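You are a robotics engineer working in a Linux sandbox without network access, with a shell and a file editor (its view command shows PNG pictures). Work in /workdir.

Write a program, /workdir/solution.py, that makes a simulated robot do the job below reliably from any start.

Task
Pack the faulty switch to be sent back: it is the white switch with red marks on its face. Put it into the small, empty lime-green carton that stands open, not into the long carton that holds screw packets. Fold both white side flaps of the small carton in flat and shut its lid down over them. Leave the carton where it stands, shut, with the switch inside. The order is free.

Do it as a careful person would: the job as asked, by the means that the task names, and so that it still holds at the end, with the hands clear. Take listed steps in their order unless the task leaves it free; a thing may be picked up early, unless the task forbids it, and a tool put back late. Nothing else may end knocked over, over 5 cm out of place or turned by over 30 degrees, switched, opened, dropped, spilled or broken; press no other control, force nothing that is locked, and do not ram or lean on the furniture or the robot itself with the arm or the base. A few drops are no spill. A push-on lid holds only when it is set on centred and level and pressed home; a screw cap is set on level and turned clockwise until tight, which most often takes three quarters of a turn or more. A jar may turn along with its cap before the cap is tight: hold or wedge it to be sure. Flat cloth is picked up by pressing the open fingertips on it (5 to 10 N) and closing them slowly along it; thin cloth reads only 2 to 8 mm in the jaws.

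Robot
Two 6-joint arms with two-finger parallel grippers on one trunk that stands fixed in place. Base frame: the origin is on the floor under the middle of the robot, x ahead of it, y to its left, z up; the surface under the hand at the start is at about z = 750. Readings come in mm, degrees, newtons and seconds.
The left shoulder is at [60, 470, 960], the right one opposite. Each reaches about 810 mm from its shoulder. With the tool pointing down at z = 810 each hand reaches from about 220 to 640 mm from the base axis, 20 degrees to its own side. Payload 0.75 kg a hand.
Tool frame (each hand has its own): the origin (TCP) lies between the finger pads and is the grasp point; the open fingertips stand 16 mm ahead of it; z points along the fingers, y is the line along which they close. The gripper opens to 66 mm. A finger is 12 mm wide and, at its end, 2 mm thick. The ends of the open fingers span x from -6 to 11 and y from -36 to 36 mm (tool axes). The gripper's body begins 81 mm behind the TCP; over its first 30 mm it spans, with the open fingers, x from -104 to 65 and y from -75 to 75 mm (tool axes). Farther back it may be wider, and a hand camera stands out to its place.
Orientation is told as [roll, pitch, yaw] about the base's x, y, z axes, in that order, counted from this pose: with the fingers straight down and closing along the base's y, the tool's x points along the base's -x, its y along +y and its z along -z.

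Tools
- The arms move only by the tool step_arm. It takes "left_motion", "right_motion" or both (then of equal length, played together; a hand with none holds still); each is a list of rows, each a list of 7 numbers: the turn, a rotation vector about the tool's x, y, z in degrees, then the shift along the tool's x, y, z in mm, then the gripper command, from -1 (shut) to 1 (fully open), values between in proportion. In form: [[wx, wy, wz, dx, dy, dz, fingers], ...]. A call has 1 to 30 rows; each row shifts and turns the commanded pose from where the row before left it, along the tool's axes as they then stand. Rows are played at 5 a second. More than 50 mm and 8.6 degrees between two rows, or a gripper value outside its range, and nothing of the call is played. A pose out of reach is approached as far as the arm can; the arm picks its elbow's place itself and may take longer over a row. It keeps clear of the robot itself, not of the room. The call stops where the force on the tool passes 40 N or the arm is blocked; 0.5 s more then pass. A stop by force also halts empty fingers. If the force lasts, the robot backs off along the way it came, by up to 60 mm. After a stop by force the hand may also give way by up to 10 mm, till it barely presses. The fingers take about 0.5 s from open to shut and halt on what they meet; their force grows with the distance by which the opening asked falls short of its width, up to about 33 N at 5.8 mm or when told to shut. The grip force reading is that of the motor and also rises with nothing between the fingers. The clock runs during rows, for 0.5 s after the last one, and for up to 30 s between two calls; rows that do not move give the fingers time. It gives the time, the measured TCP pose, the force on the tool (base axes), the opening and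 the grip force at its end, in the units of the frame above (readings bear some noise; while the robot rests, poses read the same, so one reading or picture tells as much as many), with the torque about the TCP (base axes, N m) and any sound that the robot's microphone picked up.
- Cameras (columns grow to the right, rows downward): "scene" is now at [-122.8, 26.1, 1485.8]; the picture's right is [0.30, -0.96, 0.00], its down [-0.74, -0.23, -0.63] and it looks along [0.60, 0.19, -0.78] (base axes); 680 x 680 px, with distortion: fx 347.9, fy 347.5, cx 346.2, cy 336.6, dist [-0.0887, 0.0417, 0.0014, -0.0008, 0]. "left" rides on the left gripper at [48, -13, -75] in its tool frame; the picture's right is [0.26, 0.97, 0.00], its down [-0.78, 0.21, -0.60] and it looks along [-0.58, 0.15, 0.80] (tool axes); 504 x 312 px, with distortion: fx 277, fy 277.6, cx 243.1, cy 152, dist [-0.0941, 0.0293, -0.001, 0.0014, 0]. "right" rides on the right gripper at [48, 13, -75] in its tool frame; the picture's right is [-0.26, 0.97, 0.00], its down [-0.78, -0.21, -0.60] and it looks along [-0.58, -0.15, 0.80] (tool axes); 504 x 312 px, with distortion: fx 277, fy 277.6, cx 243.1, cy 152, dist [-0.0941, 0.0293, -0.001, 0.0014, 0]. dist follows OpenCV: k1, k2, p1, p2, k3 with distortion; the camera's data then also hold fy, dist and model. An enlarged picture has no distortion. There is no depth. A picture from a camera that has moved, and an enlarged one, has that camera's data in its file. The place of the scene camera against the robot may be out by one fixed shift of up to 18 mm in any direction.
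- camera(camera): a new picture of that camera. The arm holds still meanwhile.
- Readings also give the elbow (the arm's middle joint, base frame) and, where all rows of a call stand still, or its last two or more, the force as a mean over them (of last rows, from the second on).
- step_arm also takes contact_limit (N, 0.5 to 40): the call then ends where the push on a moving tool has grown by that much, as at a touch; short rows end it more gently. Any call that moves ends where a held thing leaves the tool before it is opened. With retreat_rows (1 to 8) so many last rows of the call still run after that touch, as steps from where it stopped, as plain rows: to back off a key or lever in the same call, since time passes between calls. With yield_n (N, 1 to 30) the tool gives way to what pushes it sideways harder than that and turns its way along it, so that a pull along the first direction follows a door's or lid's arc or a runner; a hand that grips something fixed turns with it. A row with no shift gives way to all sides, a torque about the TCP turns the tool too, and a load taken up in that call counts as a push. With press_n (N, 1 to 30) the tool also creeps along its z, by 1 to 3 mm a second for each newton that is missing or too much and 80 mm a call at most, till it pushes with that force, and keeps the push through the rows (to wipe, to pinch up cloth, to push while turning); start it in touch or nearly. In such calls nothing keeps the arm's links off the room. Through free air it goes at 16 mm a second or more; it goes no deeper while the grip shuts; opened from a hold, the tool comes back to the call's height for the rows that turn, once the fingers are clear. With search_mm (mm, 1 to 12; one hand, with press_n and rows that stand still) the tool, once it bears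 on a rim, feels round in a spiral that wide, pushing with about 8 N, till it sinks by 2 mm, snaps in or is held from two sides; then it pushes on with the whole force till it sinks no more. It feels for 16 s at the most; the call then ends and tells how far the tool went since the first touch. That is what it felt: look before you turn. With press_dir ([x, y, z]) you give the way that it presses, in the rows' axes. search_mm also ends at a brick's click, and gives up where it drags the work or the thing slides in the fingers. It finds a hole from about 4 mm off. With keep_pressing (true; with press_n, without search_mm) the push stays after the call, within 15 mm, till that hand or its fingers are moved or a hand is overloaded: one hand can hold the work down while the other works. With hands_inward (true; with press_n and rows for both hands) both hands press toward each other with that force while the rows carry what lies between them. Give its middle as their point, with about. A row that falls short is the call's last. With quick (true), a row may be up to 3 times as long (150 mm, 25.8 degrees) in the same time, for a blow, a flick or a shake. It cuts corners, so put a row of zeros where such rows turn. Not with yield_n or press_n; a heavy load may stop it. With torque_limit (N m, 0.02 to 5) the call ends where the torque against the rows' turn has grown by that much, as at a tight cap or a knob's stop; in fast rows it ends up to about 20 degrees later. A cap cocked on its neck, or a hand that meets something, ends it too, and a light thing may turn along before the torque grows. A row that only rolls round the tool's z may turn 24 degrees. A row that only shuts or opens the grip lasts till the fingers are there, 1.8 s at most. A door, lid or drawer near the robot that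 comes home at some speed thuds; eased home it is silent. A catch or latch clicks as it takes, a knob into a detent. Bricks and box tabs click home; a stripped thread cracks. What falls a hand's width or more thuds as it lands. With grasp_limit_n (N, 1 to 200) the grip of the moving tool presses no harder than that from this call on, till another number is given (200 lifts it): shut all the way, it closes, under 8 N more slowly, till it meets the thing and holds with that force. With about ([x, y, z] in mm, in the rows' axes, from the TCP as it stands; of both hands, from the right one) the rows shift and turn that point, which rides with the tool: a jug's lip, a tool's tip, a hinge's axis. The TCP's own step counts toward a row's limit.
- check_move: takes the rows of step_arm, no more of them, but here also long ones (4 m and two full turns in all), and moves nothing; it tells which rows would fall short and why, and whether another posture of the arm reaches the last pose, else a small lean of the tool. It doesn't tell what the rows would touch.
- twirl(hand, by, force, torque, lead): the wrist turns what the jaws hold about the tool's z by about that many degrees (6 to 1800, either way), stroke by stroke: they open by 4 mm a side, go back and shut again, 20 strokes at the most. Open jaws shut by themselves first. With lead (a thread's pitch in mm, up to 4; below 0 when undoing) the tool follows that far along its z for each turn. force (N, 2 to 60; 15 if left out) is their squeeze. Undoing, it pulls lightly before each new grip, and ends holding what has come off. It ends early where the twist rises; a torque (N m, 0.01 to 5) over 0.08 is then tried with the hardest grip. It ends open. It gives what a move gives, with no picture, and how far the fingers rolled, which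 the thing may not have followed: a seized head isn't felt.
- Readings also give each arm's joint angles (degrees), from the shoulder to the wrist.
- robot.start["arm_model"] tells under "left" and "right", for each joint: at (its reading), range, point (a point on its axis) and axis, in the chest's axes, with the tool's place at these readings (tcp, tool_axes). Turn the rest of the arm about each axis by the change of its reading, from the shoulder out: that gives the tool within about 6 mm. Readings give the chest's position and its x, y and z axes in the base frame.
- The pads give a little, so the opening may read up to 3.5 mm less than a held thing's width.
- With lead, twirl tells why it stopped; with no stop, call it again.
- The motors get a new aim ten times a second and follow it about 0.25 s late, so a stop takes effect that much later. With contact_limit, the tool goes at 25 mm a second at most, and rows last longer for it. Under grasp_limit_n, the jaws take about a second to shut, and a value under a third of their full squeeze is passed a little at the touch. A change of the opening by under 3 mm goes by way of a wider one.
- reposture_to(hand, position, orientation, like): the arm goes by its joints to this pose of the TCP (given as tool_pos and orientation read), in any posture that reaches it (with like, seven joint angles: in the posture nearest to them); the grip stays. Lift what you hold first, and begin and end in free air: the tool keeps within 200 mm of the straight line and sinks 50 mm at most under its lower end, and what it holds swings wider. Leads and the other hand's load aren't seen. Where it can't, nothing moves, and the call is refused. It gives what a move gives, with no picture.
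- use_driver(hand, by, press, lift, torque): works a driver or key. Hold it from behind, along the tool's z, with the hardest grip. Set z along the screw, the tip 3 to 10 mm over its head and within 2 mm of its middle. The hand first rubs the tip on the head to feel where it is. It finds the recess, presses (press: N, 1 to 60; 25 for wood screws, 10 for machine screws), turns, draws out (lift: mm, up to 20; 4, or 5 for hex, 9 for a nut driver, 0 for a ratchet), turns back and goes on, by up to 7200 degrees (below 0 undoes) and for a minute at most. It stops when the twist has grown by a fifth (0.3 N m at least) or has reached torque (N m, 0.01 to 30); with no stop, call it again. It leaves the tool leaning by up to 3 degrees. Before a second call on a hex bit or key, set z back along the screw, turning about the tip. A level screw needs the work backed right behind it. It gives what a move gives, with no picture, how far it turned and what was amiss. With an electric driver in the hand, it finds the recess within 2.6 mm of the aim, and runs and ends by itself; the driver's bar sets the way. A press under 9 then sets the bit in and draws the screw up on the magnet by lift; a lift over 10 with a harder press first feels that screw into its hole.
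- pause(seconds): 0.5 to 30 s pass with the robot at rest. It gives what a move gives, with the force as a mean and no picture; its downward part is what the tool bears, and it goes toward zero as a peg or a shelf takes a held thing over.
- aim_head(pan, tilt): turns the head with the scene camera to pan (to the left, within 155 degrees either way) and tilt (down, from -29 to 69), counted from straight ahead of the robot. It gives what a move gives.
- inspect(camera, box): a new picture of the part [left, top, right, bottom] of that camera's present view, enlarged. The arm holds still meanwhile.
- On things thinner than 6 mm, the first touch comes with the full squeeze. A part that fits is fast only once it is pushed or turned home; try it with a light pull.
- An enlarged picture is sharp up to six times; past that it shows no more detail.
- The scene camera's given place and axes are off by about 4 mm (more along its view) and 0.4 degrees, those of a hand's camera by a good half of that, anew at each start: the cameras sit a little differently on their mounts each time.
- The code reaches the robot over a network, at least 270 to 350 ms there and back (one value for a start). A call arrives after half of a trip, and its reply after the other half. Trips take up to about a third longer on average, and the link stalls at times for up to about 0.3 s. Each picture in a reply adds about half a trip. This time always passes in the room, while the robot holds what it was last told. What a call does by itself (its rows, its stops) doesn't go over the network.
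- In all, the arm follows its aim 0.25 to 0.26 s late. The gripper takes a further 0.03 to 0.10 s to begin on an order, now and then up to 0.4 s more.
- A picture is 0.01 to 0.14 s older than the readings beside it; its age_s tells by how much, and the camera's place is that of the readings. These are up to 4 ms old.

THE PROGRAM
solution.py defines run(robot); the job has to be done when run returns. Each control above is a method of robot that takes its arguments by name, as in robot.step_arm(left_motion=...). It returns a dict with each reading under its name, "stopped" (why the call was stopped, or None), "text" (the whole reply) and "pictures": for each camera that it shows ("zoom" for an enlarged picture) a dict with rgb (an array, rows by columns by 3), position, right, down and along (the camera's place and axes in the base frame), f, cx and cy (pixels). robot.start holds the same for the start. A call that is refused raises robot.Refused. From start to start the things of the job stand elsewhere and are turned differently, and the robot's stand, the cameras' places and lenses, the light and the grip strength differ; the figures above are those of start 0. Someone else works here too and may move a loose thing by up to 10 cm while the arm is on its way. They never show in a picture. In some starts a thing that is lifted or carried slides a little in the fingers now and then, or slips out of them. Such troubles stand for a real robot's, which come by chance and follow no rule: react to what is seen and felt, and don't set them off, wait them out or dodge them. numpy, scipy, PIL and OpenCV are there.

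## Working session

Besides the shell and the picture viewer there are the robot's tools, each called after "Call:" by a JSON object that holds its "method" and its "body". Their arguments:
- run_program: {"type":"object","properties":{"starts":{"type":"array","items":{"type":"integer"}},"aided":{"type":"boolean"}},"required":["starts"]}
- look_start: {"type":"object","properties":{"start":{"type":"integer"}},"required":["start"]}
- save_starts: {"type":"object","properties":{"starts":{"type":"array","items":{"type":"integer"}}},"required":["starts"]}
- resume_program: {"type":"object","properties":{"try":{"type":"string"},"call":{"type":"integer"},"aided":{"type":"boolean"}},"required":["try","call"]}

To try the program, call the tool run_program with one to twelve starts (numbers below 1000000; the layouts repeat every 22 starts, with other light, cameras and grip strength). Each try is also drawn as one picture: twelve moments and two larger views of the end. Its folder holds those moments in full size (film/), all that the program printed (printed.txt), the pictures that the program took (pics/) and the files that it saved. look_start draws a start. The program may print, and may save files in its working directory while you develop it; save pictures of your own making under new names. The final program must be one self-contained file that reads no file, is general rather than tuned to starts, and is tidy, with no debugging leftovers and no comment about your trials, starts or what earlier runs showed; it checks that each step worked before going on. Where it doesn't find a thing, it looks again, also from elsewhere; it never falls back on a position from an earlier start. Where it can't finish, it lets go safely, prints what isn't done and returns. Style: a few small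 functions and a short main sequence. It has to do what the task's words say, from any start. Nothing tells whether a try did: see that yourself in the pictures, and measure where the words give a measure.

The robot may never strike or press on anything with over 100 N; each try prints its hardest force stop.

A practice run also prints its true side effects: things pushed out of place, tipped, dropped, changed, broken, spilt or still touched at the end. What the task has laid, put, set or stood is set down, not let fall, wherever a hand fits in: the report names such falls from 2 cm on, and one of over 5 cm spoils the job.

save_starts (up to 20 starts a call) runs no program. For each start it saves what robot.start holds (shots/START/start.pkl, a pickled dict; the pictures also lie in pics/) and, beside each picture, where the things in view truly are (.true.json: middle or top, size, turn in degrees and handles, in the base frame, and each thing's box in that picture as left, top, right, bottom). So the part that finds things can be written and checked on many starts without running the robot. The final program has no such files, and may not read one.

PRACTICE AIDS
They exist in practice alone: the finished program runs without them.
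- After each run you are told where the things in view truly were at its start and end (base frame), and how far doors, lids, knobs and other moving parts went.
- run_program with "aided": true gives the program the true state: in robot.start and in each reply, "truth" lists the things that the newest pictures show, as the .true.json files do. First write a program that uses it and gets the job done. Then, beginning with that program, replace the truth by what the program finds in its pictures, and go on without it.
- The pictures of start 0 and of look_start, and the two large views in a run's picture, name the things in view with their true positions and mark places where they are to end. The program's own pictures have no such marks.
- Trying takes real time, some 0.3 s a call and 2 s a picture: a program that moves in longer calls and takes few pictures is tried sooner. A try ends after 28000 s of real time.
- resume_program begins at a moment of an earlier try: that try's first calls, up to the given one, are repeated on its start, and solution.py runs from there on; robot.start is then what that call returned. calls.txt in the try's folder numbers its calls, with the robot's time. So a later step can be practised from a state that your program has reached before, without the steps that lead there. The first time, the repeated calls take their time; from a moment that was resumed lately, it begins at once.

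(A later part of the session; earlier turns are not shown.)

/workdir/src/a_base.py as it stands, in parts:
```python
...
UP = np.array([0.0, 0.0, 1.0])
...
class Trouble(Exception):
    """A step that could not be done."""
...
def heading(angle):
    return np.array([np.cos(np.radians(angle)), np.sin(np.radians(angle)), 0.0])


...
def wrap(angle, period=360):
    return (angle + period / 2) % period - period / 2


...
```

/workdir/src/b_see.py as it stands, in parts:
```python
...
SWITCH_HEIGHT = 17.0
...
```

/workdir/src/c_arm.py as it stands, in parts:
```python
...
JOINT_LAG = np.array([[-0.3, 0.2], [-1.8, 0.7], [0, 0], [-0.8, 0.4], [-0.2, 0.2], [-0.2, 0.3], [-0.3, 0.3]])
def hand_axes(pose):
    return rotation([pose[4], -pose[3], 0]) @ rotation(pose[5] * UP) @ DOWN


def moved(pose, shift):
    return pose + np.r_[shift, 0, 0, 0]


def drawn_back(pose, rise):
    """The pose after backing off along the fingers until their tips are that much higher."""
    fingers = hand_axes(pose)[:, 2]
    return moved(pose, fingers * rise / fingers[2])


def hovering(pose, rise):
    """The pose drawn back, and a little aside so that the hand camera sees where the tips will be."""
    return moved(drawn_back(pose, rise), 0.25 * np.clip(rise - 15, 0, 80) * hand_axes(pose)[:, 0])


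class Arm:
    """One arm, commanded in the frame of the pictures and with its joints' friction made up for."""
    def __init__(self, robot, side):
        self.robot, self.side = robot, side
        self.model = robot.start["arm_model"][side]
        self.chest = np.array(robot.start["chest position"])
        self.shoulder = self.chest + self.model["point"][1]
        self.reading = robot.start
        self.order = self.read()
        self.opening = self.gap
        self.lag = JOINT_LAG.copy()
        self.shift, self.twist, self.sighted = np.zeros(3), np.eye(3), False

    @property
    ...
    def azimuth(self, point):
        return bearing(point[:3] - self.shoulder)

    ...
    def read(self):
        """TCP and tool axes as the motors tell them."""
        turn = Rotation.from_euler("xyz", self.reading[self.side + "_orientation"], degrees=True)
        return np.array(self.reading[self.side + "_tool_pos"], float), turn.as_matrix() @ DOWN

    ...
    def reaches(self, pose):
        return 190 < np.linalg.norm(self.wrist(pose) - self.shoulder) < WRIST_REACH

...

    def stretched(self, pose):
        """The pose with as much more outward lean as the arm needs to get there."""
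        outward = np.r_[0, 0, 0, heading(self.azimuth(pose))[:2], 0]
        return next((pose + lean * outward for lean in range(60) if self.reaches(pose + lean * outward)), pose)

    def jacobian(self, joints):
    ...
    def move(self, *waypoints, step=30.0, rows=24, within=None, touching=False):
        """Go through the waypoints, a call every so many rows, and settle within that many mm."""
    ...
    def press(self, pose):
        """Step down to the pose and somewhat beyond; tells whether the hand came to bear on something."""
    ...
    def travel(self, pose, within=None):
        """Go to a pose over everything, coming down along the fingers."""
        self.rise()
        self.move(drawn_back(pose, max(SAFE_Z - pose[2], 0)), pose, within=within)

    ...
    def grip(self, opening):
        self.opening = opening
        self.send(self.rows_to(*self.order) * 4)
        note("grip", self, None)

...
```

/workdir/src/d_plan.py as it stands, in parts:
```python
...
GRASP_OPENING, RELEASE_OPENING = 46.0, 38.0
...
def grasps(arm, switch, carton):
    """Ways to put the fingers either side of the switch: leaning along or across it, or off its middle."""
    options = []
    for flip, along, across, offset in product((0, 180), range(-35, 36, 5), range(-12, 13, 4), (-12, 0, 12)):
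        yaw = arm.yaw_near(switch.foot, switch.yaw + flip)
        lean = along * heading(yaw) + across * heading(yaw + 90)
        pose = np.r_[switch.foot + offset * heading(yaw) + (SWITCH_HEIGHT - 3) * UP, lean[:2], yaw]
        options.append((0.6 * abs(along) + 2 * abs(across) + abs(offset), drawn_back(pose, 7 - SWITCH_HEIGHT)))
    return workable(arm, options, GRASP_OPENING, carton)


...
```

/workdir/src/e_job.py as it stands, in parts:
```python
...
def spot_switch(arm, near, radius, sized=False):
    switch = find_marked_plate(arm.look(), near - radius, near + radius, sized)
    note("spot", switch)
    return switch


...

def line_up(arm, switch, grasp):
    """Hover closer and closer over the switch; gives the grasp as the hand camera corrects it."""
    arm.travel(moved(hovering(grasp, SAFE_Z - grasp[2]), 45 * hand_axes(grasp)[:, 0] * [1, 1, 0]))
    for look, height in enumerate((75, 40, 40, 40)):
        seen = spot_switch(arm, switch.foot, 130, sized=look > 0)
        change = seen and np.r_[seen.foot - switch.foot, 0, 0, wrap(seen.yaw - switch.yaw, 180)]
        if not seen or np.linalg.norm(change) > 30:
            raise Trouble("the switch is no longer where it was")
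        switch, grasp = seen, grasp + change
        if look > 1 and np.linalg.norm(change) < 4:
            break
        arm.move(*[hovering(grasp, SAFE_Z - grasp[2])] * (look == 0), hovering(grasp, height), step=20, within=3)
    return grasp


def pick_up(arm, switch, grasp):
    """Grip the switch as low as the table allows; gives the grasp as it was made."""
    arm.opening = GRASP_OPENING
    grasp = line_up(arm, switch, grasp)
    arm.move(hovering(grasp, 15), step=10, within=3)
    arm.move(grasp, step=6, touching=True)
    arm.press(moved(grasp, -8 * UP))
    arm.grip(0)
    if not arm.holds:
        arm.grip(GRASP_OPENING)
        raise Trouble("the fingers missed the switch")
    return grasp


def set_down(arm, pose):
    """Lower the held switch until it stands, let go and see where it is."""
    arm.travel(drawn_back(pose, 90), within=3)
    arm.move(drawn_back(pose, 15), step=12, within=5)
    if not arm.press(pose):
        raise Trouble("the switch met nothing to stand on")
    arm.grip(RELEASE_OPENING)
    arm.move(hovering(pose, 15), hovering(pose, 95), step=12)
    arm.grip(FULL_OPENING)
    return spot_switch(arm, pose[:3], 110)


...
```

```bash
cd /workdir && python3 - <<'EOF'
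p='src/c_arm.py'; s=open(p).read()
s=s.replace('''def hovering(pose, rise):
    """The pose drawn back, and a little aside so that the hand camera sees where the tips will be."""
    return moved(drawn_back(pose, rise), 0.25 * np.clip(rise - 15, 0, 80) * hand_axes(pose)[:, 0])


''','')
s=s.replace('''    def stretched(self, pose):
        """The pose with as much more outward lean as the arm needs to get there."""
        outward = np.r_[0, 0, 0, heading(self.azimuth(pose))[:2], 0]
        return next((pose + lean * outward for lean in range(60) if self.reaches(pose + lean * outward)), pose)
''','''    def leaning_out(self, pose):
        """The pose with more and more outward lean, which brings the wrist nearer."""
        outward = np.r_[0, 0, 0, heading(self.azimuth(pose))[:2], 0]
        return [pose + lean * outward for lean in range(60)]

    def stretched(self, pose):
        return next(filter(self.reaches, self.leaning_out(pose)), pose)

    def hovering(self, pose, rise):
        """The pose drawn back, and a little aside so that the hand camera sees where the tips will be."""
        poses = [moved(drawn_back(leant, rise), 0.25 * np.clip(rise - 15, 0, 80) * hand_axes(leant)[:, 0])
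                 for leant in self.leaning_out(pose)]
        return next(filter(self.reaches, poses), poses[0])
''')
s=s.replace('''        self.lag = JOINT_LAG.copy()
''','''        self.lag = JOINT_LAG.copy()
        self.misses = 0
''')
open(p,'w').write(s)
p='src/d_plan.py'; s=open(p).read()
s=s.replace('''        options.append((0.6 * abs(along) + 2 * abs(across) + abs(offset), drawn_back(pose, 7 - SWITCH_HEIGHT)))
''','''        cost = 0.6 * abs(along) + 2 * abs(across) + abs(offset) + 30 * arm.misses
        options.append((cost, drawn_back(pose, 7 - SWITCH_HEIGHT)))
''')
open(p,'w').write(s)
p='src/e_job.py'; s=open(p).read()
a=s.index('def line_up'); b=s.index('def set_down')
s=s[:a]+'''def line_up(arm, switch, grasp):
    """Hover closer and closer over the switch; gives the grasp as the hand camera corrects it."""
    arm.travel(arm.hovering(grasp, 80), within=4)
    for look in range(4):
        seen = spot_switch(arm, switch.foot, 130, sized=True)
        change = seen and np.r_[seen.foot - switch.foot, 0, 0, wrap(seen.yaw - switch.yaw, 180)]
        if not seen or np.linalg.norm(change) > 30:
            raise Trouble("the switch is no longer where it was")
        switch, grasp = seen, grasp + change
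        if look and np.linalg.norm(change) < 4:
            break
        arm.move(arm.hovering(grasp, 40), step=20, within=3)
    return grasp


def pick_up(arm, switch, grasp):
    """Grip the switch as low as the table allows; gives the grasp as it was made."""
    arm.misses += 1
    arm.opening = GRASP_OPENING
    grasp = line_up(arm, switch, grasp)
    arm.move(drawn_back(grasp, 15), step=10, within=3)
    arm.move(grasp, step=6, touching=True)
    arm.press(moved(grasp, -8 * UP))
    arm.grip(0)
    if not arm.holds:
        arm.grip(GRASP_OPENING)
        raise Trouble("the fingers missed the switch")
    arm.misses = 0
    return grasp


'''+s[b:]
s=s.replace("arm.move(hovering(pose, 15), hovering(pose, 95), step=12)","arm.move(drawn_back(pose, 15), arm.hovering(pose, 95), step=12)")
open(p,'w').write(s)
EOF
grep -n hovering src/*.py; ./build.sh
```

```text
src/c_arm.py:105:    def hovering(self, pose, rise):
src/e_job.py:42:    arm.travel(arm.hovering(grasp, 80), within=4)
src/e_job.py:51:        arm.move(arm.hovering(grasp, 40), step=20, within=3)
src/e_job.py:78:    arm.move(drawn_back(pose, 15), arm.hovering(pose, 95), step=12)
```

Call:
{"method": "run_program", "body": {"starts": [53,36,38,40,42,44,46,48], "aided": true}}

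```text
start 53: the program ran to its end; ended at 260 s after 127 calls; force stops 0; side effects: none; picture: runs/013_start53/film.png
truly, at the start (base frame, mm): red-crossed returned switch middle [383.0, 56.0, 758.0], turned 83.0 degrees; small lime carton middle [411.0, 244.0, 782.0], turned -165.0 degrees; small lime carton left flap middle [529.0, 268.0, 838.0], turned to 130.0 degrees (shut 0.0, open 175.0); small lime carton right flap middle [297.0, 206.0, 838.0], turned to 130.3 degrees (shut 0.0, open 175.0); small lime carton lid middle [438.0, 141.0, 870.0], turned to 130.1 degrees (shut 0.0, open 170.0); piano switch rocker middle [383.0, 56.0, 769.0], turned to 0.0 degrees (shut 0.0, open 10.0); blue bottle cap middle [395.0, 454.0, 758.0], turned -90.0 degrees; green card scrap middle [560.0, -16.0, 753.0], its own corners [[531.0, 0.0, 753.0], [566.0, -49.0, 753.0], [589.0, -32.0, 752.0], [554.0, 16.0, 754.0]], 100% lying open; clear wrapper middle [584.0, -125.0, 754.0], its own corners [[613.0, -182.0, 752.0], [630.0, -83.0, 752.0], [560.0, -67.0, 755.0], [535.0, -164.0, 752.0]], 98% lying open
truly, at the end (base frame, mm): red-crossed returned switch middle [410.0, 252.0, 760.0], turned -78.0 degrees; small lime carton middle [411.0, 246.0, 782.0], turned -165.0 degrees; small lime carton left flap middle [477.0, 256.0, 813.0], turned to 0.1 degrees (shut 0.0, open 175.0); small lime carton right flap middle [348.0, 223.0, 813.0], turned to 0.1 degrees (shut 0.0, open 175.0); small lime carton lid middle [409.0, 253.0, 815.0], turned to -0.0 degrees (shut 0.0, open 170.0); blue bottle cap middle [395.0, 454.0, 758.0], turned -90.0 degrees; spare phone middle [364.0, -568.0, 755.0], turned -82.0 degrees; blanking plate middle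 [504.0, -526.0, 768.0], turned 180.0 degrees; blanking plate middle [568.0, -515.0, 782.0], turned -97.0 degrees; earbud case lid middle [449.0, -668.0, 774.0], turned to -0.0 degrees (shut 0.0, open 100.0); blanking plate middle [553.0, -523.0, 766.0], turned 37.0 degrees; piano switch rocker middle [410.0, 252.0, 771.0], turned to -0.0 degrees (shut 0.0, open 10.0); blanking plate middle [555.0, -550.0, 765.0], turned -180.0 degrees; green bottle cap middle [541.0, -588.0, 762.0], turned -90.0 degrees; earbud case middle [449.0, -667.0, 760.0], turned -42.0 degrees; blanking plate middle [592.0, -511.0, 764.0], turned -97.0 degrees
truly, parts that move: small lime carton left flap turns from 0 (shut) to 175 (open) degrees: 130 at the start, -0 to 130.1 on the way, 0.1 at the end; small lime carton right flap turns from 0 (shut) to 175 (open) degrees: 130.3 at the start, -0 to 130.5 on the way, 0.1 at the end; small lime carton lid turns from 0 (shut) to 170 (open) degrees: 130.1 at the start, -0 to 130.8 on the way, -0 at the end; piano switch rocker turns from 0 (shut) to 10 (open) degrees: 0 at the start, 0 to 0 on the way, -0 at the end; red tester power switch turns from -7 (shut) to 7 (open) degrees: -7 at the start, -7 to -7 on the way, -7 at the end; earbud case lid turns from 0 (shut) to 100 (open) degrees: -0 at the start, -0 to -0 on the way, -0 at the end; piano switch rocker turns from 0 (shut) to 10 (open) degrees: 0 at the start, 0 to 0 on the way, 0 at the end; piano switch rocker turns from 0 (shut) to 10 (open) degrees: 0 at the start, 0 to 0 on the way, 0 at the end
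Done: the switch is in the carton, with the flaps folded in and the lid shut.

start 36: the program ran to its end; ended at 314 s after 157 calls; force stops 0; side effects: none; picture: runs/013_start36/film.png
truly, at the start (base frame, mm): red-crossed returned switch middle [447.0, -154.0, 758.0], turned -169.0 degrees; small lime carton middle [355.0, 253.0, 782.0], turned -39.0 degrees; small lime carton left flap middle [266.0, 334.0, 838.0], turned to 130.0 degrees (shut 0.0, open 175.0); small lime carton right flap middle [452.0, 183.0, 838.0], turned to 130.0 degrees (shut 0.0, open 175.0); small lime carton lid middle [422.0, 336.0, 870.0], turned to 130.2 degrees (shut 0.0, open 170.0); blanking plate middle [454.0, -526.0, 768.0], turned 180.0 degrees; blanking plate middle [518.0, -515.0, 782.0], turned -97.0 degrees; blanking plate middle [503.0, -523.0, 766.0], turned 37.0 degrees; blanking plate middle [506.0, -550.0, 765.0], turned -180.0 degrees; spare phone middle [314.0, -568.0, 755.0], turned -82.0 degrees; blue bottle cap middle [345.0, 431.0, 758.0], turned -90.0 degrees; blanking plate middle [542.0, -511.0, 764.0], turned -96.0 degrees; green bottle cap middle [491.0, -588.0, 762.0], turned -90.0 degrees; fennel sachet middle [505.0, -589.0, 754.0], its own corners [[464.0, -554.0, 754.0], [464.0, -624.0, 754.0], [545.0, -624.0, 754.0], [545.0, -554.0, 754.0]], 100% lying open; blanking plate middle [576.0, -539.0, 774.0], turned 152.0 degrees; earbud case lid middle [399.0, -668.0, 774.0], turned to -0.0 degrees (shut 0.0, open 100.0)
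truly, at the end (base frame, mm): red-crossed returned switch middle [354.0, 247.0, 760.0], turned -130.0 degrees; small lime carton middle [351.0, 251.0, 782.0], turned -40.0 degrees; small lime carton left flap middle [304.0, 299.0, 813.0], turned to 0.0 degrees (shut 0.0, open 175.0); small lime carton right flap middle [407.0, 214.0, 813.0], turned to 0.0 degrees (shut 0.0, open 175.0); small lime carton lid middle [346.0, 246.0, 815.0], turned to -0.0 degrees (shut 0.0, open 170.0); blue bottle cap middle [345.0, 431.0, 758.0], turned -90.0 degrees; blanking plate middle [454.0, -526.0, 768.0], turned 180.0 degrees; spare phone middle [314.0, -568.0, 755.0], turned -82.0 degrees; blanking plate middle [518.0, -515.0, 782.0], turned -97.0 degrees; blanking plate middle [503.0, -523.0, 766.0], turned 37.0 degrees; blanking plate middle [506.0, -550.0, 765.0], turned -180.0 degrees; earbud case lid middle [399.0, -668.0, 774.0], turned to -0.0 degrees (shut 0.0, open 100.0); green bottle cap middle [491.0, -588.0, 762.0], turned -90.0 degrees; earbud case middle [399.0, -666.0, 760.0], turned -42.0 degrees; blanking plate middle [542.0, -511.0, 764.0], turned -96.0 degrees; fennel sachet middle [505.0, -589.0, 754.0], its own corners [[464.0, -554.0, 754.0], [464.0, -624.0, 754.0], [545.0, -624.0, 754.0], [545.0, -554.0, 754.0]], 100% lying open
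truly, parts that move: small lime carton left flap turns from 0 (shut) to 175 (open) degrees: 130 at the start, -0 to 130.1 on the way, 0 at the end; small lime carton right flap turns from 0 (shut) to 175 (open) degrees: 130 at the start, -0 to 130.2 on the way, 0 at the end; small lime carton lid turns from 0 (shut) to 170 (open) degrees: 130.2 at the start, -0 to 130.9 on the way, -0 at the end; earbud case lid turns from 0 (shut) to 100 (open) degrees: -0 at the start, -0 to -0 on the way, -0 at the end; piano switch rocker turns from 0 (shut) to 10 (open) degrees: 0 at the start, 0 to 0 on the way, 0 at the end; red tester power switch turns from -7 (shut) to 7 (open) degrees: -7 at the start, -7 to -7 on the way, -7 at the end; piano switch rocker turns from 0 (shut) to 10 (open) degrees: 0 at the start, 0 to 0 on the way, 0 at the end; piano switch rocker turns from 0 (shut) to 10 (open) degrees: 0 at the start, 0 to 0 on the way, 0 at the end
Done: the switch is in the carton, with the flaps folded in and the lid shut.

start 38: the program ran to its end; ended at 304 s after 152 calls; force stops 0; side effects: none; picture: runs/013_start38/film.png
truly, at the start (base frame, mm): red-crossed returned switch middle [349.0, -99.0, 758.0], turned -120.0 degrees; small lime carton middle [300.0, 152.0, 782.0], turned -86.0 degrees; small lime carton left flap middle [298.0, 272.0, 838.0], turned to 130.0 degrees (shut 0.0, open 175.0); small lime carton right flap middle [315.0, 33.0, 838.0], turned to 130.0 degrees (shut 0.0, open 175.0); small lime carton lid middle [406.0, 159.0, 870.0], turned to 130.2 degrees (shut 0.0, open 170.0); piano switch rocker middle [349.0, -99.0, 769.0], turned to 0.0 degrees (shut 0.0, open 10.0); blue bottle cap middle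 [295.0, 407.0, 758.0], turned -90.0 degrees; green card scrap middle [460.0, 34.0, 753.0], its own corners [[431.0, 50.0, 753.0], [466.0, 2.0, 753.0], [489.0, 18.0, 752.0], [454.0, 66.0, 754.0]], 100% lying open; clear wrapper middle [484.0, -75.0, 754.0], its own corners [[513.0, -132.0, 752.0], [530.0, -33.0, 752.0], [460.0, -17.0, 755.0], [435.0, -113.0, 752.0]], 98% lying open; clear wrapper middle [533.0, 411.0, 757.0], its own corners [[478.0, 425.0, 755.0], [533.0, 355.0, 755.0], [588.0, 395.0, 762.0], [535.0, 465.0, 758.0]], 100% lying open; clear wrapper middle [499.0, 314.0, 756.0], its own corners [[441.0, 288.0, 756.0], [547.0, 273.0, 753.0], [557.0, 339.0, 760.0], [452.0, 357.0, 753.0]], 100% lying open; small brown card middle [585.0, 401.0, 753.0], its own corners [[438.0, 296.0, 753.0], [738.0, 305.0, 752.0], [731.0, 505.0, 752.0], [432.0, 496.0, 752.0]], 100% lying open; clear wrapper middle [548.0, 111.0, 755.0], its own corners [[502.0, 86.0, 752.0], [576.0, 68.0, 764.0], [595.0, 132.0, 752.0], [517.0, 155.0, 754.0]], 95% lying open; torn-open carton middle [562.0, 600.0, 753.0], its own corners [[431.0, 504.0, 754.0], [686.0, 496.0, 757.0], [693.0, 696.0, 752.0], [438.0, 704.0, 754.0]], 100% lying open; clear wrapper middle [504.0, 217.0, 755.0], its own corners [[445.0, 236.0, 753.0], [515.0, 154.0, 753.0], [564.0, 200.0, 755.0], [496.0, 278.0, 757.0]], 98% lying open; piano switch rocker middle [609.0, 34.0, 771.0], turned to 0.0 degrees (shut 0.0, open 10.0)
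truly, at the end (base frame, mm): red-crossed returned switch middle [293.0, 153.0, 760.0], turned 5.0 degrees; small lime carton middle [297.0, 157.0, 782.0], turned -86.0 degrees; small lime carton left flap middle [299.0, 223.0, 813.0], turned to 0.0 degrees (shut 0.0, open 175.0); small lime carton right flap middle [308.0, 91.0, 813.0], turned to 0.0 degrees (shut 0.0, open 175.0); small lime carton lid middle [289.0, 156.0, 815.0], turned to -0.0 degrees (shut 0.0, open 170.0); blanking plate middle [404.0, -476.0, 768.0], turned 180.0 degrees; blue bottle cap middle [295.0, 407.0, 758.0], turned -90.0 degrees; blanking plate middle [468.0, -465.0, 782.0], turned -97.0 degrees; spare phone middle [264.0, -518.0, 755.0], turned -82.0 degrees; blanking plate middle [453.0, -473.0, 766.0], turned 37.0 degrees; blanking plate middle [456.0, -500.0, 765.0], turned -180.0 degrees; earbud case lid middle [349.0, -618.0, 774.0], turned to -0.0 degrees (shut 0.0, open 100.0); green bottle cap middle [441.0, -538.0, 762.0], turned -90.0 degrees; earbud case middle [349.0, -616.0, 760.0], turned -42.0 degrees; blanking plate middle [492.0, -461.0, 764.0], turned -96.0 degrees; fennel sachet middle [455.0, -539.0, 754.0], its own corners [[414.0, -504.0, 754.0], [414.0, -574.0, 754.0], [495.0, -574.0, 754.0], [495.0, -504.0, 754.0]], 100% lying open
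truly, parts that move: small lime carton left flap turns from 0 (shut) to 175 (open) degrees: 130 at the start, -0 to 130.1 on the way, 0 at the end; small lime carton right flap turns from 0 (shut) to 175 (open) degrees: 130 at the start, -0 to 130.2 on the way, 0 at the end; small lime carton lid turns from 0 (shut) to 170 (open) degrees: 130.2 at the start, -0 to 130.8 on the way, -0 at the end; piano switch rocker turns from 0 (shut) to 10 (open) degrees: 0 at the start, 0 to 0 on the way, 0 at the end; piano switch rocker turns from 0 (shut) to 10 (open) degrees: 0 at the start, 0 to 0 on the way, 0 at the end; earbud case lid turns from 0 (shut) to 100 (open) degrees: -0 at the start, -0 to -0 on the way, -0 at the end; piano switch rocker turns from 0 (shut) to 10 (open) degrees: 0 at the start, 0 to 0 on the way, -0 at the end; piano switch rocker turns from 0 (shut) to 10 (open) degrees: 0 at the start, 0 to 0 on the way, 0 at the end
Done: the switch is in the carton, with the flaps folded in and the lid shut.

start 40: the program ran to its end; ended at 338 s after 164 calls; force stops 0; side effects: none; picture: runs/013_start40/film.png
truly, at the start (base frame, mm): red-crossed returned switch middle [273.0, -228.0, 758.0], turned 103.0 degrees; small lime carton middle [338.0, 123.0, 782.0], turned 133.0 degrees; small lime carton left flap middle [414.0, 30.0, 838.0], turned to 130.0 degrees (shut 0.0, open 175.0); small lime carton right flap middle [252.0, 207.0, 838.0], turned to 130.0 degrees (shut 0.0, open 175.0); small lime carton lid middle [260.0, 51.0, 870.0], turned to 130.2 degrees (shut 0.0, open 170.0); blue bottle cap middle [298.0, 310.0, 758.0], turned -90.0 degrees; piano switch rocker middle [273.0, -228.0, 769.0], turned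 to 0.0 degrees (shut 0.0, open 10.0); green card scrap middle [510.0, -16.0, 753.0], its own corners [[481.0, 0.0, 753.0], [516.0, -49.0, 753.0], [539.0, -32.0, 752.0], [504.0, 16.0, 754.0]], 100% lying open; clear wrapper middle [549.0, 264.0, 756.0], its own corners [[491.0, 238.0, 756.0], [597.0, 223.0, 753.0], [607.0, 289.0, 760.0], [502.0, 307.0, 753.0]], 100% lying open; clear wrapper middle [534.0, -125.0, 754.0], its own corners [[563.0, -182.0, 752.0], [580.0, -83.0, 752.0], [510.0, -67.0, 755.0], [485.0, -164.0, 752.0]], 98% lying open; clear wrapper middle [554.0, 166.0, 755.0], its own corners [[495.0, 186.0, 753.0], [565.0, 104.0, 753.0], [614.0, 150.0, 755.0], [546.0, 227.0, 757.0]], 98% lying open; clear wrapper middle [583.0, 360.0, 757.0], its own corners [[529.0, 375.0, 755.0], [583.0, 305.0, 755.0], [638.0, 345.0, 762.0], [585.0, 415.0, 758.0]], 100% lying open
truly, at the end (base frame, mm): red-crossed returned switch middle [344.0, 133.0, 760.0], turned -138.0 degrees; small lime carton middle [342.0, 127.0, 782.0], turned 133.0 degrees; small lime carton left flap middle [382.0, 73.0, 813.0], turned to 0.0 degrees (shut 0.0, open 175.0); small lime carton right flap middle [292.0, 171.0, 813.0], turned to 0.0 degrees (shut 0.0, open 175.0); small lime carton lid middle [347.0, 132.0, 815.0], turned to -0.0 degrees (shut 0.0, open 170.0); blanking plate middle [454.0, -526.0, 768.0], turned 180.0 degrees; spare phone middle [314.0, -568.0, 755.0], turned -82.0 degrees; blanking plate middle [518.0, -515.0, 782.0], turned -97.0 degrees; blanking plate middle [503.0, -523.0, 766.0], turned 37.0 degrees; blanking plate middle [505.0, -550.0, 765.0], turned -180.0 degrees; green bottle cap middle [491.0, -588.0, 762.0], turned -90.0 degrees; earbud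 case lid middle [399.0, -668.0, 774.0], turned to -0.0 degrees (shut 0.0, open 100.0); blue bottle cap middle [298.0, 310.0, 758.0], turned -90.0 degrees; blanking plate middle [542.0, -511.0, 764.0], turned -97.0 degrees; earbud case middle [399.0, -667.0, 760.0], turned -42.0 degrees; fennel sachet middle [504.0, -589.0, 754.0], its own corners [[464.0, -554.0, 754.0], [464.0, -624.0, 754.0], [545.0, -624.0, 754.0], [545.0, -554.0, 754.0]], 100% lying open
truly, parts that move: small lime carton left flap turns from 0 (shut) to 175 (open) degrees: 130 at the start, -0 to 130.1 on the way, 0 at the end; small lime carton right flap turns from 0 (shut) to 175 (open) degrees: 130 at the start, -0 to 130.2 on the way, 0 at the end; small lime carton lid turns from 0 (shut) to 170 (open) degrees: 130.2 at the start, -0 to 130.9 on the way, -0 at the end; piano switch rocker turns from 0 (shut) to 10 (open) degrees: 0 at the start, 0 to 0 on the way, 0 at the end; earbud case lid turns from 0 (shut) to 100 (open) degrees: -0 at the start, -0 to -0 on the way, -0 at the end; red tester power switch turns from -7 (shut) to 7 (open) degrees: -7 at the start, -7 to -7 on the way, -7 at the end; piano switch rocker turns from 0 (shut) to 10 (open) degrees: 0 at the start, 0 to 0 on the way, 0 at the end; piano switch rocker turns from 0 (shut) to 10 (open) degrees: 0 at the start, 0 to 0 on the way, 0 at the end
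Done: the switch is in the carton, with the flaps folded in and the lid shut.

start 42: the program ran to its end; ended at 243 s after 118 calls; force stops 0; side effects: none; picture: runs/013_start42/film.png
truly, at the start (base frame, mm): red-crossed returned switch middle [377.0, -164.0, 758.0], turned 77.0 degrees; small lime carton middle [340.0, 50.0, 782.0], turned 112.0 degrees; small lime carton left flap middle [379.0, -64.0, 838.0], turned to 130.0 degrees (shut 0.0, open 175.0); small lime carton right flap middle [289.0, 159.0, 838.0], turned to 130.0 degrees (shut 0.0, open 175.0); small lime carton lid middle [241.0, 10.0, 870.0], turned to 130.2 degrees (shut 0.0, open 170.0); piano switch rocker middle [377.0, -164.0, 769.0], turned to 0.0 degrees (shut 0.0, open 10.0); blue bottle cap middle [395.0, 299.0, 758.0], turned -90.0 degrees; green card scrap middle [560.0, 34.0, 753.0], its own corners [[531.0, 50.0, 753.0], [566.0, 1.0, 753.0], [589.0, 18.0, 752.0], [554.0, 66.0, 754.0]], 100% lying open; clear wrapper middle [604.0, 216.0, 755.0], its own corners [[545.0, 236.0, 753.0], [615.0, 154.0, 753.0], [664.0, 200.0, 755.0], [596.0, 277.0, 757.0]], 98% lying open; clear wrapper middle [584.0, -75.0, 754.0], its own corners [[613.0, -132.0, 752.0], [630.0, -33.0, 752.0], [560.0, -17.0, 755.0], [535.0, -114.0, 752.0]], 98% lying open
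truly, at the end (base frame, mm): red-crossed returned switch middle [377.0, 24.0, 760.0], turned 27.0 degrees; small lime carton middle [346.0, 53.0, 782.0], turned 112.0 degrees; small lime carton left flap middle [364.0, -11.0, 813.0], turned to 0.0 degrees (shut 0.0, open 175.0); small lime carton right flap middle [315.0, 113.0, 813.0], turned to 0.0 degrees (shut 0.0, open 175.0); small lime carton lid middle [353.0, 56.0, 815.0], turned to -0.0 degrees (shut 0.0, open 170.0); spare phone middle [364.0, -518.0, 755.0], turned -82.0 degrees; blanking plate middle [504.0, -476.0, 768.0], turned 180.0 degrees; earbud case lid middle [449.0, -618.0, 774.0], turned to -0.0 degrees (shut 0.0, open 100.0); blue bottle cap middle [395.0, 299.0, 758.0], turned -90.0 degrees; blanking plate middle [568.0, -465.0, 782.0], turned -97.0 degrees; earbud case middle [449.0, -617.0, 760.0], turned -42.0 degrees; blanking plate middle [553.0, -473.0, 766.0], turned 37.0 degrees; blanking plate middle [555.0, -500.0, 765.0], turned -180.0 degrees; green bottle cap middle [541.0, -538.0, 762.0], turned -90.0 degrees; fennel sachet middle [555.0, -539.0, 754.0], its own corners [[514.0, -504.0, 754.0], [514.0, -574.0, 754.0], [595.0, -574.0, 754.0], [595.0, -504.0, 754.0]], 100% lying open; blanking plate middle [592.0, -461.0, 764.0], turned -97.0 degrees
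truly, parts that move: small lime carton left flap turns from 0 (shut) to 175 (open) degrees: 130 at the start, -0 to 130.1 on the way, 0 at the end; small lime carton right flap turns from 0 (shut) to 175 (open) degrees: 130 at the start, -0 to 130.2 on the way, 0 at the end; small lime carton lid turns from 0 (shut) to 170 (open) degrees: 130.2 at the start, 0 to 130.7 on the way, -0 at the end; piano switch rocker turns from 0 (shut) to 10 (open) degrees: 0 at the start, 0 to 0 on the way, 0 at the end; earbud case lid turns from 0 (shut) to 100 (open) degrees: -0 at the start, -0 to -0 on the way, -0 at the end; piano switch rocker turns from 0 (shut) to 10 (open) degrees: 0 at the start, 0 to 0 on the way, 0 at the end; piano switch rocker turns from 0 (shut) to 10 (open) degrees: 0 at the start, 0 to 0 on the way, 0 at the end; piano switch rocker turns from 0 (shut) to 10 (open) degrees: 0 at the start, 0 to 0 on the way, 0 at the end
Setback: the carton has been moved
Done: the switch is in the carton, with the flaps folded in and the lid shut.

start 44: the program ran to its end; ended at 239 s after 129 calls; force stops 0; side effects: none; picture: runs/013_start44/film.png
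truly, at the start (base frame, mm): red-crossed returned switch middle [292.0, -86.0, 758.0], turned 73.0 degrees; small lime carton middle [394.0, 218.0, 784.0], turned 76.0 degrees; small lime carton left flap middle [358.0, 103.0, 839.0], turned to 130.2 degrees (shut 0.0, open 175.0); small lime carton right flap middle [415.0, 337.0, 839.0], turned to 130.0 degrees (shut 0.0, open 175.0); small lime carton lid middle [289.0, 244.0, 869.0], turned to 130.4 degrees (shut 0.0, open 170.0); piano switch rocker middle [292.0, -86.0, 769.0], turned to 0.0 degrees (shut 0.0, open 10.0); green card scrap middle [510.0, -16.0, 753.0], its own corners [[481.0, 0.0, 753.0], [516.0, -49.0, 753.0], [539.0, -32.0, 752.0], [504.0, 16.0, 754.0]], 100% lying open; blue bottle cap middle [345.0, 399.0, 758.0], turned -90.0 degrees; clear wrapper middle [534.0, -125.0, 754.0], its own corners [[563.0, -182.0, 752.0], [580.0, -83.0, 752.0], [510.0, -67.0, 755.0], [485.0, -164.0, 752.0]], 98% lying open; clear wrapper middle [554.0, 166.0, 755.0], its own corners [[495.0, 186.0, 753.0], [565.0, 104.0, 753.0], [614.0, 150.0, 755.0], [546.0, 227.0, 757.0]], 98% lying open; clear wrapper middle [598.0, 61.0, 755.0], its own corners [[552.0, 36.0, 752.0], [626.0, 18.0, 764.0], [645.0, 82.0, 752.0], [567.0, 105.0, 754.0]], 95% lying open
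truly, at the end (base frame, mm): red-crossed returned switch middle [403.0, 239.0, 762.0], turned -14.0 degrees; small lime carton middle [395.0, 216.0, 784.0], turned 76.0 degrees; small lime carton left flap middle [372.0, 153.0, 814.0], turned to 0.0 degrees (shut 0.0, open 175.0); small lime carton right flap middle [403.0, 283.0, 814.0], turned to 0.0 degrees (shut 0.0, open 175.0); small lime carton lid middle [401.0, 215.0, 816.0], turned to -0.0 degrees (shut 0.0, open 170.0); blanking plate middle [454.0, -526.0, 768.0], turned 180.0 degrees; blue bottle cap middle [345.0, 399.0, 758.0], turned -90.0 degrees; spare phone middle [314.0, -568.0, 755.0], turned -82.0 degrees; blanking plate middle [518.0, -515.0, 782.0], turned -97.0 degrees; blanking plate middle [503.0, -523.0, 766.0], turned 37.0 degrees; blanking plate middle [505.0, -550.0, 765.0], turned -180.0 degrees; earbud case lid middle [399.0, -668.0, 774.0], turned to -0.0 degrees (shut 0.0, open 100.0); green bottle cap middle [491.0, -588.0, 762.0], turned -90.0 degrees; blanking plate middle [542.0, -511.0, 764.0], turned -97.0 degrees; earbud case middle [399.0, -667.0, 760.0], turned -42.0 degrees; fennel sachet middle [504.0, -589.0, 754.0], its own corners [[464.0, -554.0, 754.0], [464.0, -624.0, 754.0], [545.0, -624.0, 754.0], [545.0, -554.0, 754.0]], 100% lying open
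truly, parts that move: small lime carton left flap turns from 0 (shut) to 175 (open) degrees: 130.2 at the start, -0 to 130.3 on the way, 0 at the end; small lime carton right flap turns from 0 (shut) to 175 (open) degrees: 130 at the start, -0 to 130.2 on the way, 0 at the end; small lime carton lid turns from 0 (shut) to 170 (open) degrees: 130.4 at the start, -0 to 131.3 on the way, -0 at the end; piano switch rocker turns from 0 (shut) to 10 (open) degrees: 0 at the start, 0 to 0 on the way, -0 at the end; red tester power switch turns from -7 (shut) to 7 (open) degrees: -7 at the start, -7 to -7 on the way, -7 at the end; earbud case lid turns from 0 (shut) to 100 (open) degrees: -0 at the start, -0 to -0 on the way, -0 at the end; piano switch rocker turns from 0 (shut) to 10 (open) degrees: -0 at the start, -0 to -0 on the way, -0 at the end; piano switch rocker turns from 0 (shut) to 10 (open) degrees: 0 at the start, 0 to 0 on the way, 0 at the end
Done: the switch is in the carton, with the flaps folded in and the lid shut.

start 46: the program ran to its end; ended at 452 s after 241 calls; force stops 3, the hardest at 46 N; side effects: none; picture: runs/013_start46/film.png
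truly, at the start (base frame, mm): red-crossed returned switch middle [254.0, -483.0, 758.0], turned -30.0 degrees; small lime carton middle [360.0, -111.0, 782.0], turned -75.0 degrees; small lime carton left flap middle [336.0, 7.0, 838.0], turned to 130.0 degrees (shut 0.0, open 175.0); small lime carton right flap middle [398.0, -225.0, 838.0], turned to 130.0 degrees (shut 0.0, open 175.0); small lime carton lid middle [463.0, -84.0, 870.0], turned to 130.2 degrees (shut 0.0, open 170.0); blue bottle cap middle [345.0, 111.0, 758.0], turned -90.0 degrees; clear wrapper middle [554.0, 116.0, 755.0], its own corners [[495.0, 136.0, 753.0], [565.0, 54.0, 753.0], [614.0, 100.0, 755.0], [546.0, 177.0, 757.0]], 98% lying open; piano switch rocker middle [254.0, -483.0, 769.0], turned to 0.0 degrees (shut 0.0, open 10.0); clear wrapper middle [598.0, 11.0, 755.0], its own corners [[552.0, -14.0, 752.0], [626.0, -32.0, 764.0], [645.0, 32.0, 752.0], [567.0, 55.0, 754.0]], 95% lying open; clear wrapper middle [549.0, 214.0, 756.0], its own corners [[491.0, 188.0, 756.0], [597.0, 173.0, 753.0], [607.0, 239.0, 760.0], [502.0, 257.0, 753.0]], 100% lying open; blanking plate middle [454.0, -576.0, 768.0], turned 180.0 degrees; piano switch rocker middle [659.0, -66.0, 771.0], turned to 0.0 degrees (shut 0.0, open 10.0); blanking plate middle [518.0, -565.0, 782.0], turned -97.0 degrees; wrapped piano switch middle [659.0, -66.0, 761.0], turned -35.0 degrees; clear wrapper middle [672.0, 118.0, 756.0], its own corners [[660.0, 60.0, 766.0], [734.0, 118.0, 759.0], [682.0, 177.0, 753.0], [612.0, 120.0, 752.0]], 100% lying open; wrapped screw packet middle [616.0, -326.0, 757.0], its own corners [[634.0, -342.0, 757.0], [625.0, -304.0, 756.0], [597.0, -311.0, 757.0], [607.0, -348.0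, 757.0]], 100% lying open
truly, at the end (base frame, mm): small lime carton middle [320.0, -119.0, 782.0], turned -78.0 degrees; small lime carton left flap middle [312.0, -53.0, 813.0], turned to 0.0 degrees (shut 0.0, open 175.0); small lime carton right flap middle [341.0, -183.0, 813.0], turned to 0.0 degrees (shut 0.0, open 175.0); small lime carton lid middle [313.0, -121.0, 815.0], turned to -0.0 degrees (shut 0.0, open 170.0); blanking plate middle [454.0, -576.0, 768.0], turned 180.0 degrees; spare phone middle [314.0, -618.0, 755.0], turned -82.0 degrees; blanking plate middle [518.0, -565.0, 782.0], turned -97.0 degrees; blanking plate middle [503.0, -573.0, 766.0], turned 37.0 degrees; blanking plate middle [505.0, -600.0, 765.0], turned -180.0 degrees; blanking plate middle [542.0, -561.0, 764.0], turned -97.0 degrees; green bottle cap middle [491.0, -638.0, 762.0], turned -90.0 degrees; earbud case lid middle [399.0, -718.0, 774.0], turned to -0.0 degrees (shut 0.0, open 100.0); red tester power switch middle [290.0, 755.0, 807.0], turned to -7.0 degrees (shut -7.0, open 7.0); fennel sachet middle [504.0, -639.0, 754.0], its own corners [[464.0, -604.0, 754.0], [464.0, -674.0, 754.0], [545.0, -674.0, 754.0], [545.0, -604.0, 754.0]], 100% lying open; blanking plate middle [576.0, -589.0, 774.0], turned 152.0 degrees; earbud case middle [399.0, -717.0, 760.0], turned -42.0 degrees
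truly, parts that move: small lime carton left flap turns from 0 (shut) to 175 (open) degrees: 130 at the start, -0 to 130.1 on the way, 0 at the end; small lime carton right flap turns from 0 (shut) to 175 (open) degrees: 130 at the start, -0 to 130.2 on the way, 0 at the end; small lime carton lid turns from 0 (shut) to 170 (open) degrees: 130.2 at the start, -0 to 130.9 on the way, -0 at the end; piano switch rocker turns from 0 (shut) to 10 (open) degrees: 0 at the start, 0 to 0 on the way, 0 at the end; piano switch rocker turns from 0 (shut) to 10 (open) degrees: 0 at the start, 0 to 0 on the way, 0 at the end; piano switch rocker turns from 0 (shut) to 10 (open) degrees: 0 at the start, 0 to 0 on the way, 0 at the end; earbud case lid turns from 0 (shut) to 100 (open) degrees: -0 at the start, -0 to -0 on the way, -0 at the end; red tester power switch turns from -7 (shut) to 7 (open) degrees: -7 at the start, -7 to -7 on the way, -7 at the end
Setback: the right arm was stopped in row 1 (right hand): the force on the tool passed its limit at 41 N (the readings are from after the stop); the commanded pose is now the measured one
Setback: the right arm was stopped in row 1 (right hand): the force on the tool passed its limit at 46 N (the readings are from after the stop); the commanded pose is now the measured one
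Setback: the right arm was stopped in row 1 (right hand): the force on the tool passed its limit at 40 N (the readings are from after the stop); the commanded pose is now the measured one
Setback: the lid does not lie flat
Setback: the lid does not lie flat
Setback: the lid does not lie flat
Not done: the lid is not folded flat, and the carton is not shut.

start 48: the program ran to its end; ended at 241 s after 117 calls; force stops 0; side effects: none; picture: runs/013_start48/film.png
truly, at the start (base frame, mm): red-crossed returned switch middle [357.0, -210.0, 758.0], turned 174.0 degrees; small lime carton middle [389.0, -19.0, 782.0], turned -35.0 degrees; small lime carton left flap middle [295.0, 55.0, 838.0], turned to 130.0 degrees (shut 0.0, open 175.0); small lime carton right flap middle [491.0, -82.0, 838.0], turned to 130.0 degrees (shut 0.0, open 175.0); small lime carton lid middle [450.0, 68.0, 870.0], turned to 130.2 degrees (shut 0.0, open 170.0); piano switch rocker middle [357.0, -210.0, 769.0], turned to 0.0 degrees (shut 0.0, open 10.0); blue bottle cap middle [395.0, 238.0, 758.0], turned -90.0 degrees; clear wrapper middle [584.0, -125.0, 754.0], its own corners [[613.0, -182.0, 752.0], [630.0, -83.0, 752.0], [560.0, -67.0, 755.0], [535.0, -164.0, 752.0]], 98% lying open; clear wrapper middle [604.0, 166.0, 755.0], its own corners [[545.0, 186.0, 753.0], [615.0, 104.0, 753.0], [664.0, 150.0, 755.0], [596.0, 227.0, 757.0]], 98% lying open; clear wrapper middle [599.0, 264.0, 756.0], its own corners [[541.0, 238.0, 756.0], [647.0, 223.0, 753.0], [657.0, 289.0, 760.0], [552.0, 307.0, 753.0]], 100% lying open; clear wrapper middle [648.0, 61.0, 755.0], its own corners [[602.0, 36.0, 752.0], [676.0, 18.0, 764.0], [695.0, 82.0, 752.0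], [617.0, 105.0, 754.0]], 95% lying open
truly, at the end (base frame, mm): red-crossed returned switch middle [374.0, -21.0, 760.0], turned -126.0 degrees; small lime carton middle [379.0, -21.0, 782.0], turned -36.0 degrees; small lime carton left flap middle [329.0, 23.0, 813.0], turned to -0.0 degrees (shut 0.0, open 175.0); small lime carton right flap middle [436.0, -54.0, 813.0], turned to -0.0 degrees (shut 0.0, open 175.0); small lime carton lid middle [374.0, -27.0, 815.0], turned to 0.3 degrees (shut 0.0, open 170.0); spare phone middle [364.0, -568.0, 755.0], turned -82.0 degrees; blanking plate middle [504.0, -526.0, 768.0], turned 180.0 degrees; earbud case lid middle [449.0, -668.0, 774.0], turned to -0.0 degrees (shut 0.0, open 100.0); blanking plate middle [568.0, -515.0, 782.0], turned -97.0 degrees; blanking plate middle [553.0, -523.0, 766.0], turned 37.0 degrees; earbud case middle [449.0, -667.0, 760.0], turned -42.0 degrees; blanking plate middle [555.0, -550.0, 765.0], turned -180.0 degrees; green bottle cap middle [541.0, -588.0, 762.0], turned -90.0 degrees; blue bottle cap middle [395.0, 238.0, 758.0], turned -90.0 degrees; fennel sachet middle [554.0, -589.0, 754.0], its own corners [[514.0, -554.0, 754.0], [514.0, -624.0, 754.0], [595.0, -624.0, 754.0], [595.0, -554.0, 754.0]], 100% lying open; blanking plate middle [592.0, -511.0, 764.0], turned -97.0 degrees
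truly, parts that move: small lime carton left flap turns from 0 (shut) to 175 (open) degrees: 130 at the start, -0 to 130.1 on the way, -0 at the end; small lime carton right flap turns from 0 (shut) to 175 (open) degrees: 130 at the start, -0 to 130.3 on the way, -0 at the end; small lime carton lid turns from 0 (shut) to 170 (open) degrees: 130.2 at the start, 0.3 to 131 on the way, 0.3 at the end; piano switch rocker turns from 0 (shut) to 10 (open) degrees: 0 at the start, 0 to 0 on the way, 0 at the end; earbud case lid turns from 0 (shut) to 100 (open) degrees: -0 at the start, -0 to -0 on the way, -0 at the end; red tester power switch turns from -7 (shut) to 7 (open) degrees: -7 at the start, -7 to -7 on the way, -7 at the end; piano switch rocker turns from 0 (shut) to 10 (open) degrees: 0 at the start, 0 to 0 on the way, 0 at the end; piano switch rocker turns from 0 (shut) to 10 (open) degrees: 0 at the start, 0 to 0 on the way, 0 at the end
Done: the switch is in the carton, with the flaps folded in and the lid shut.
```

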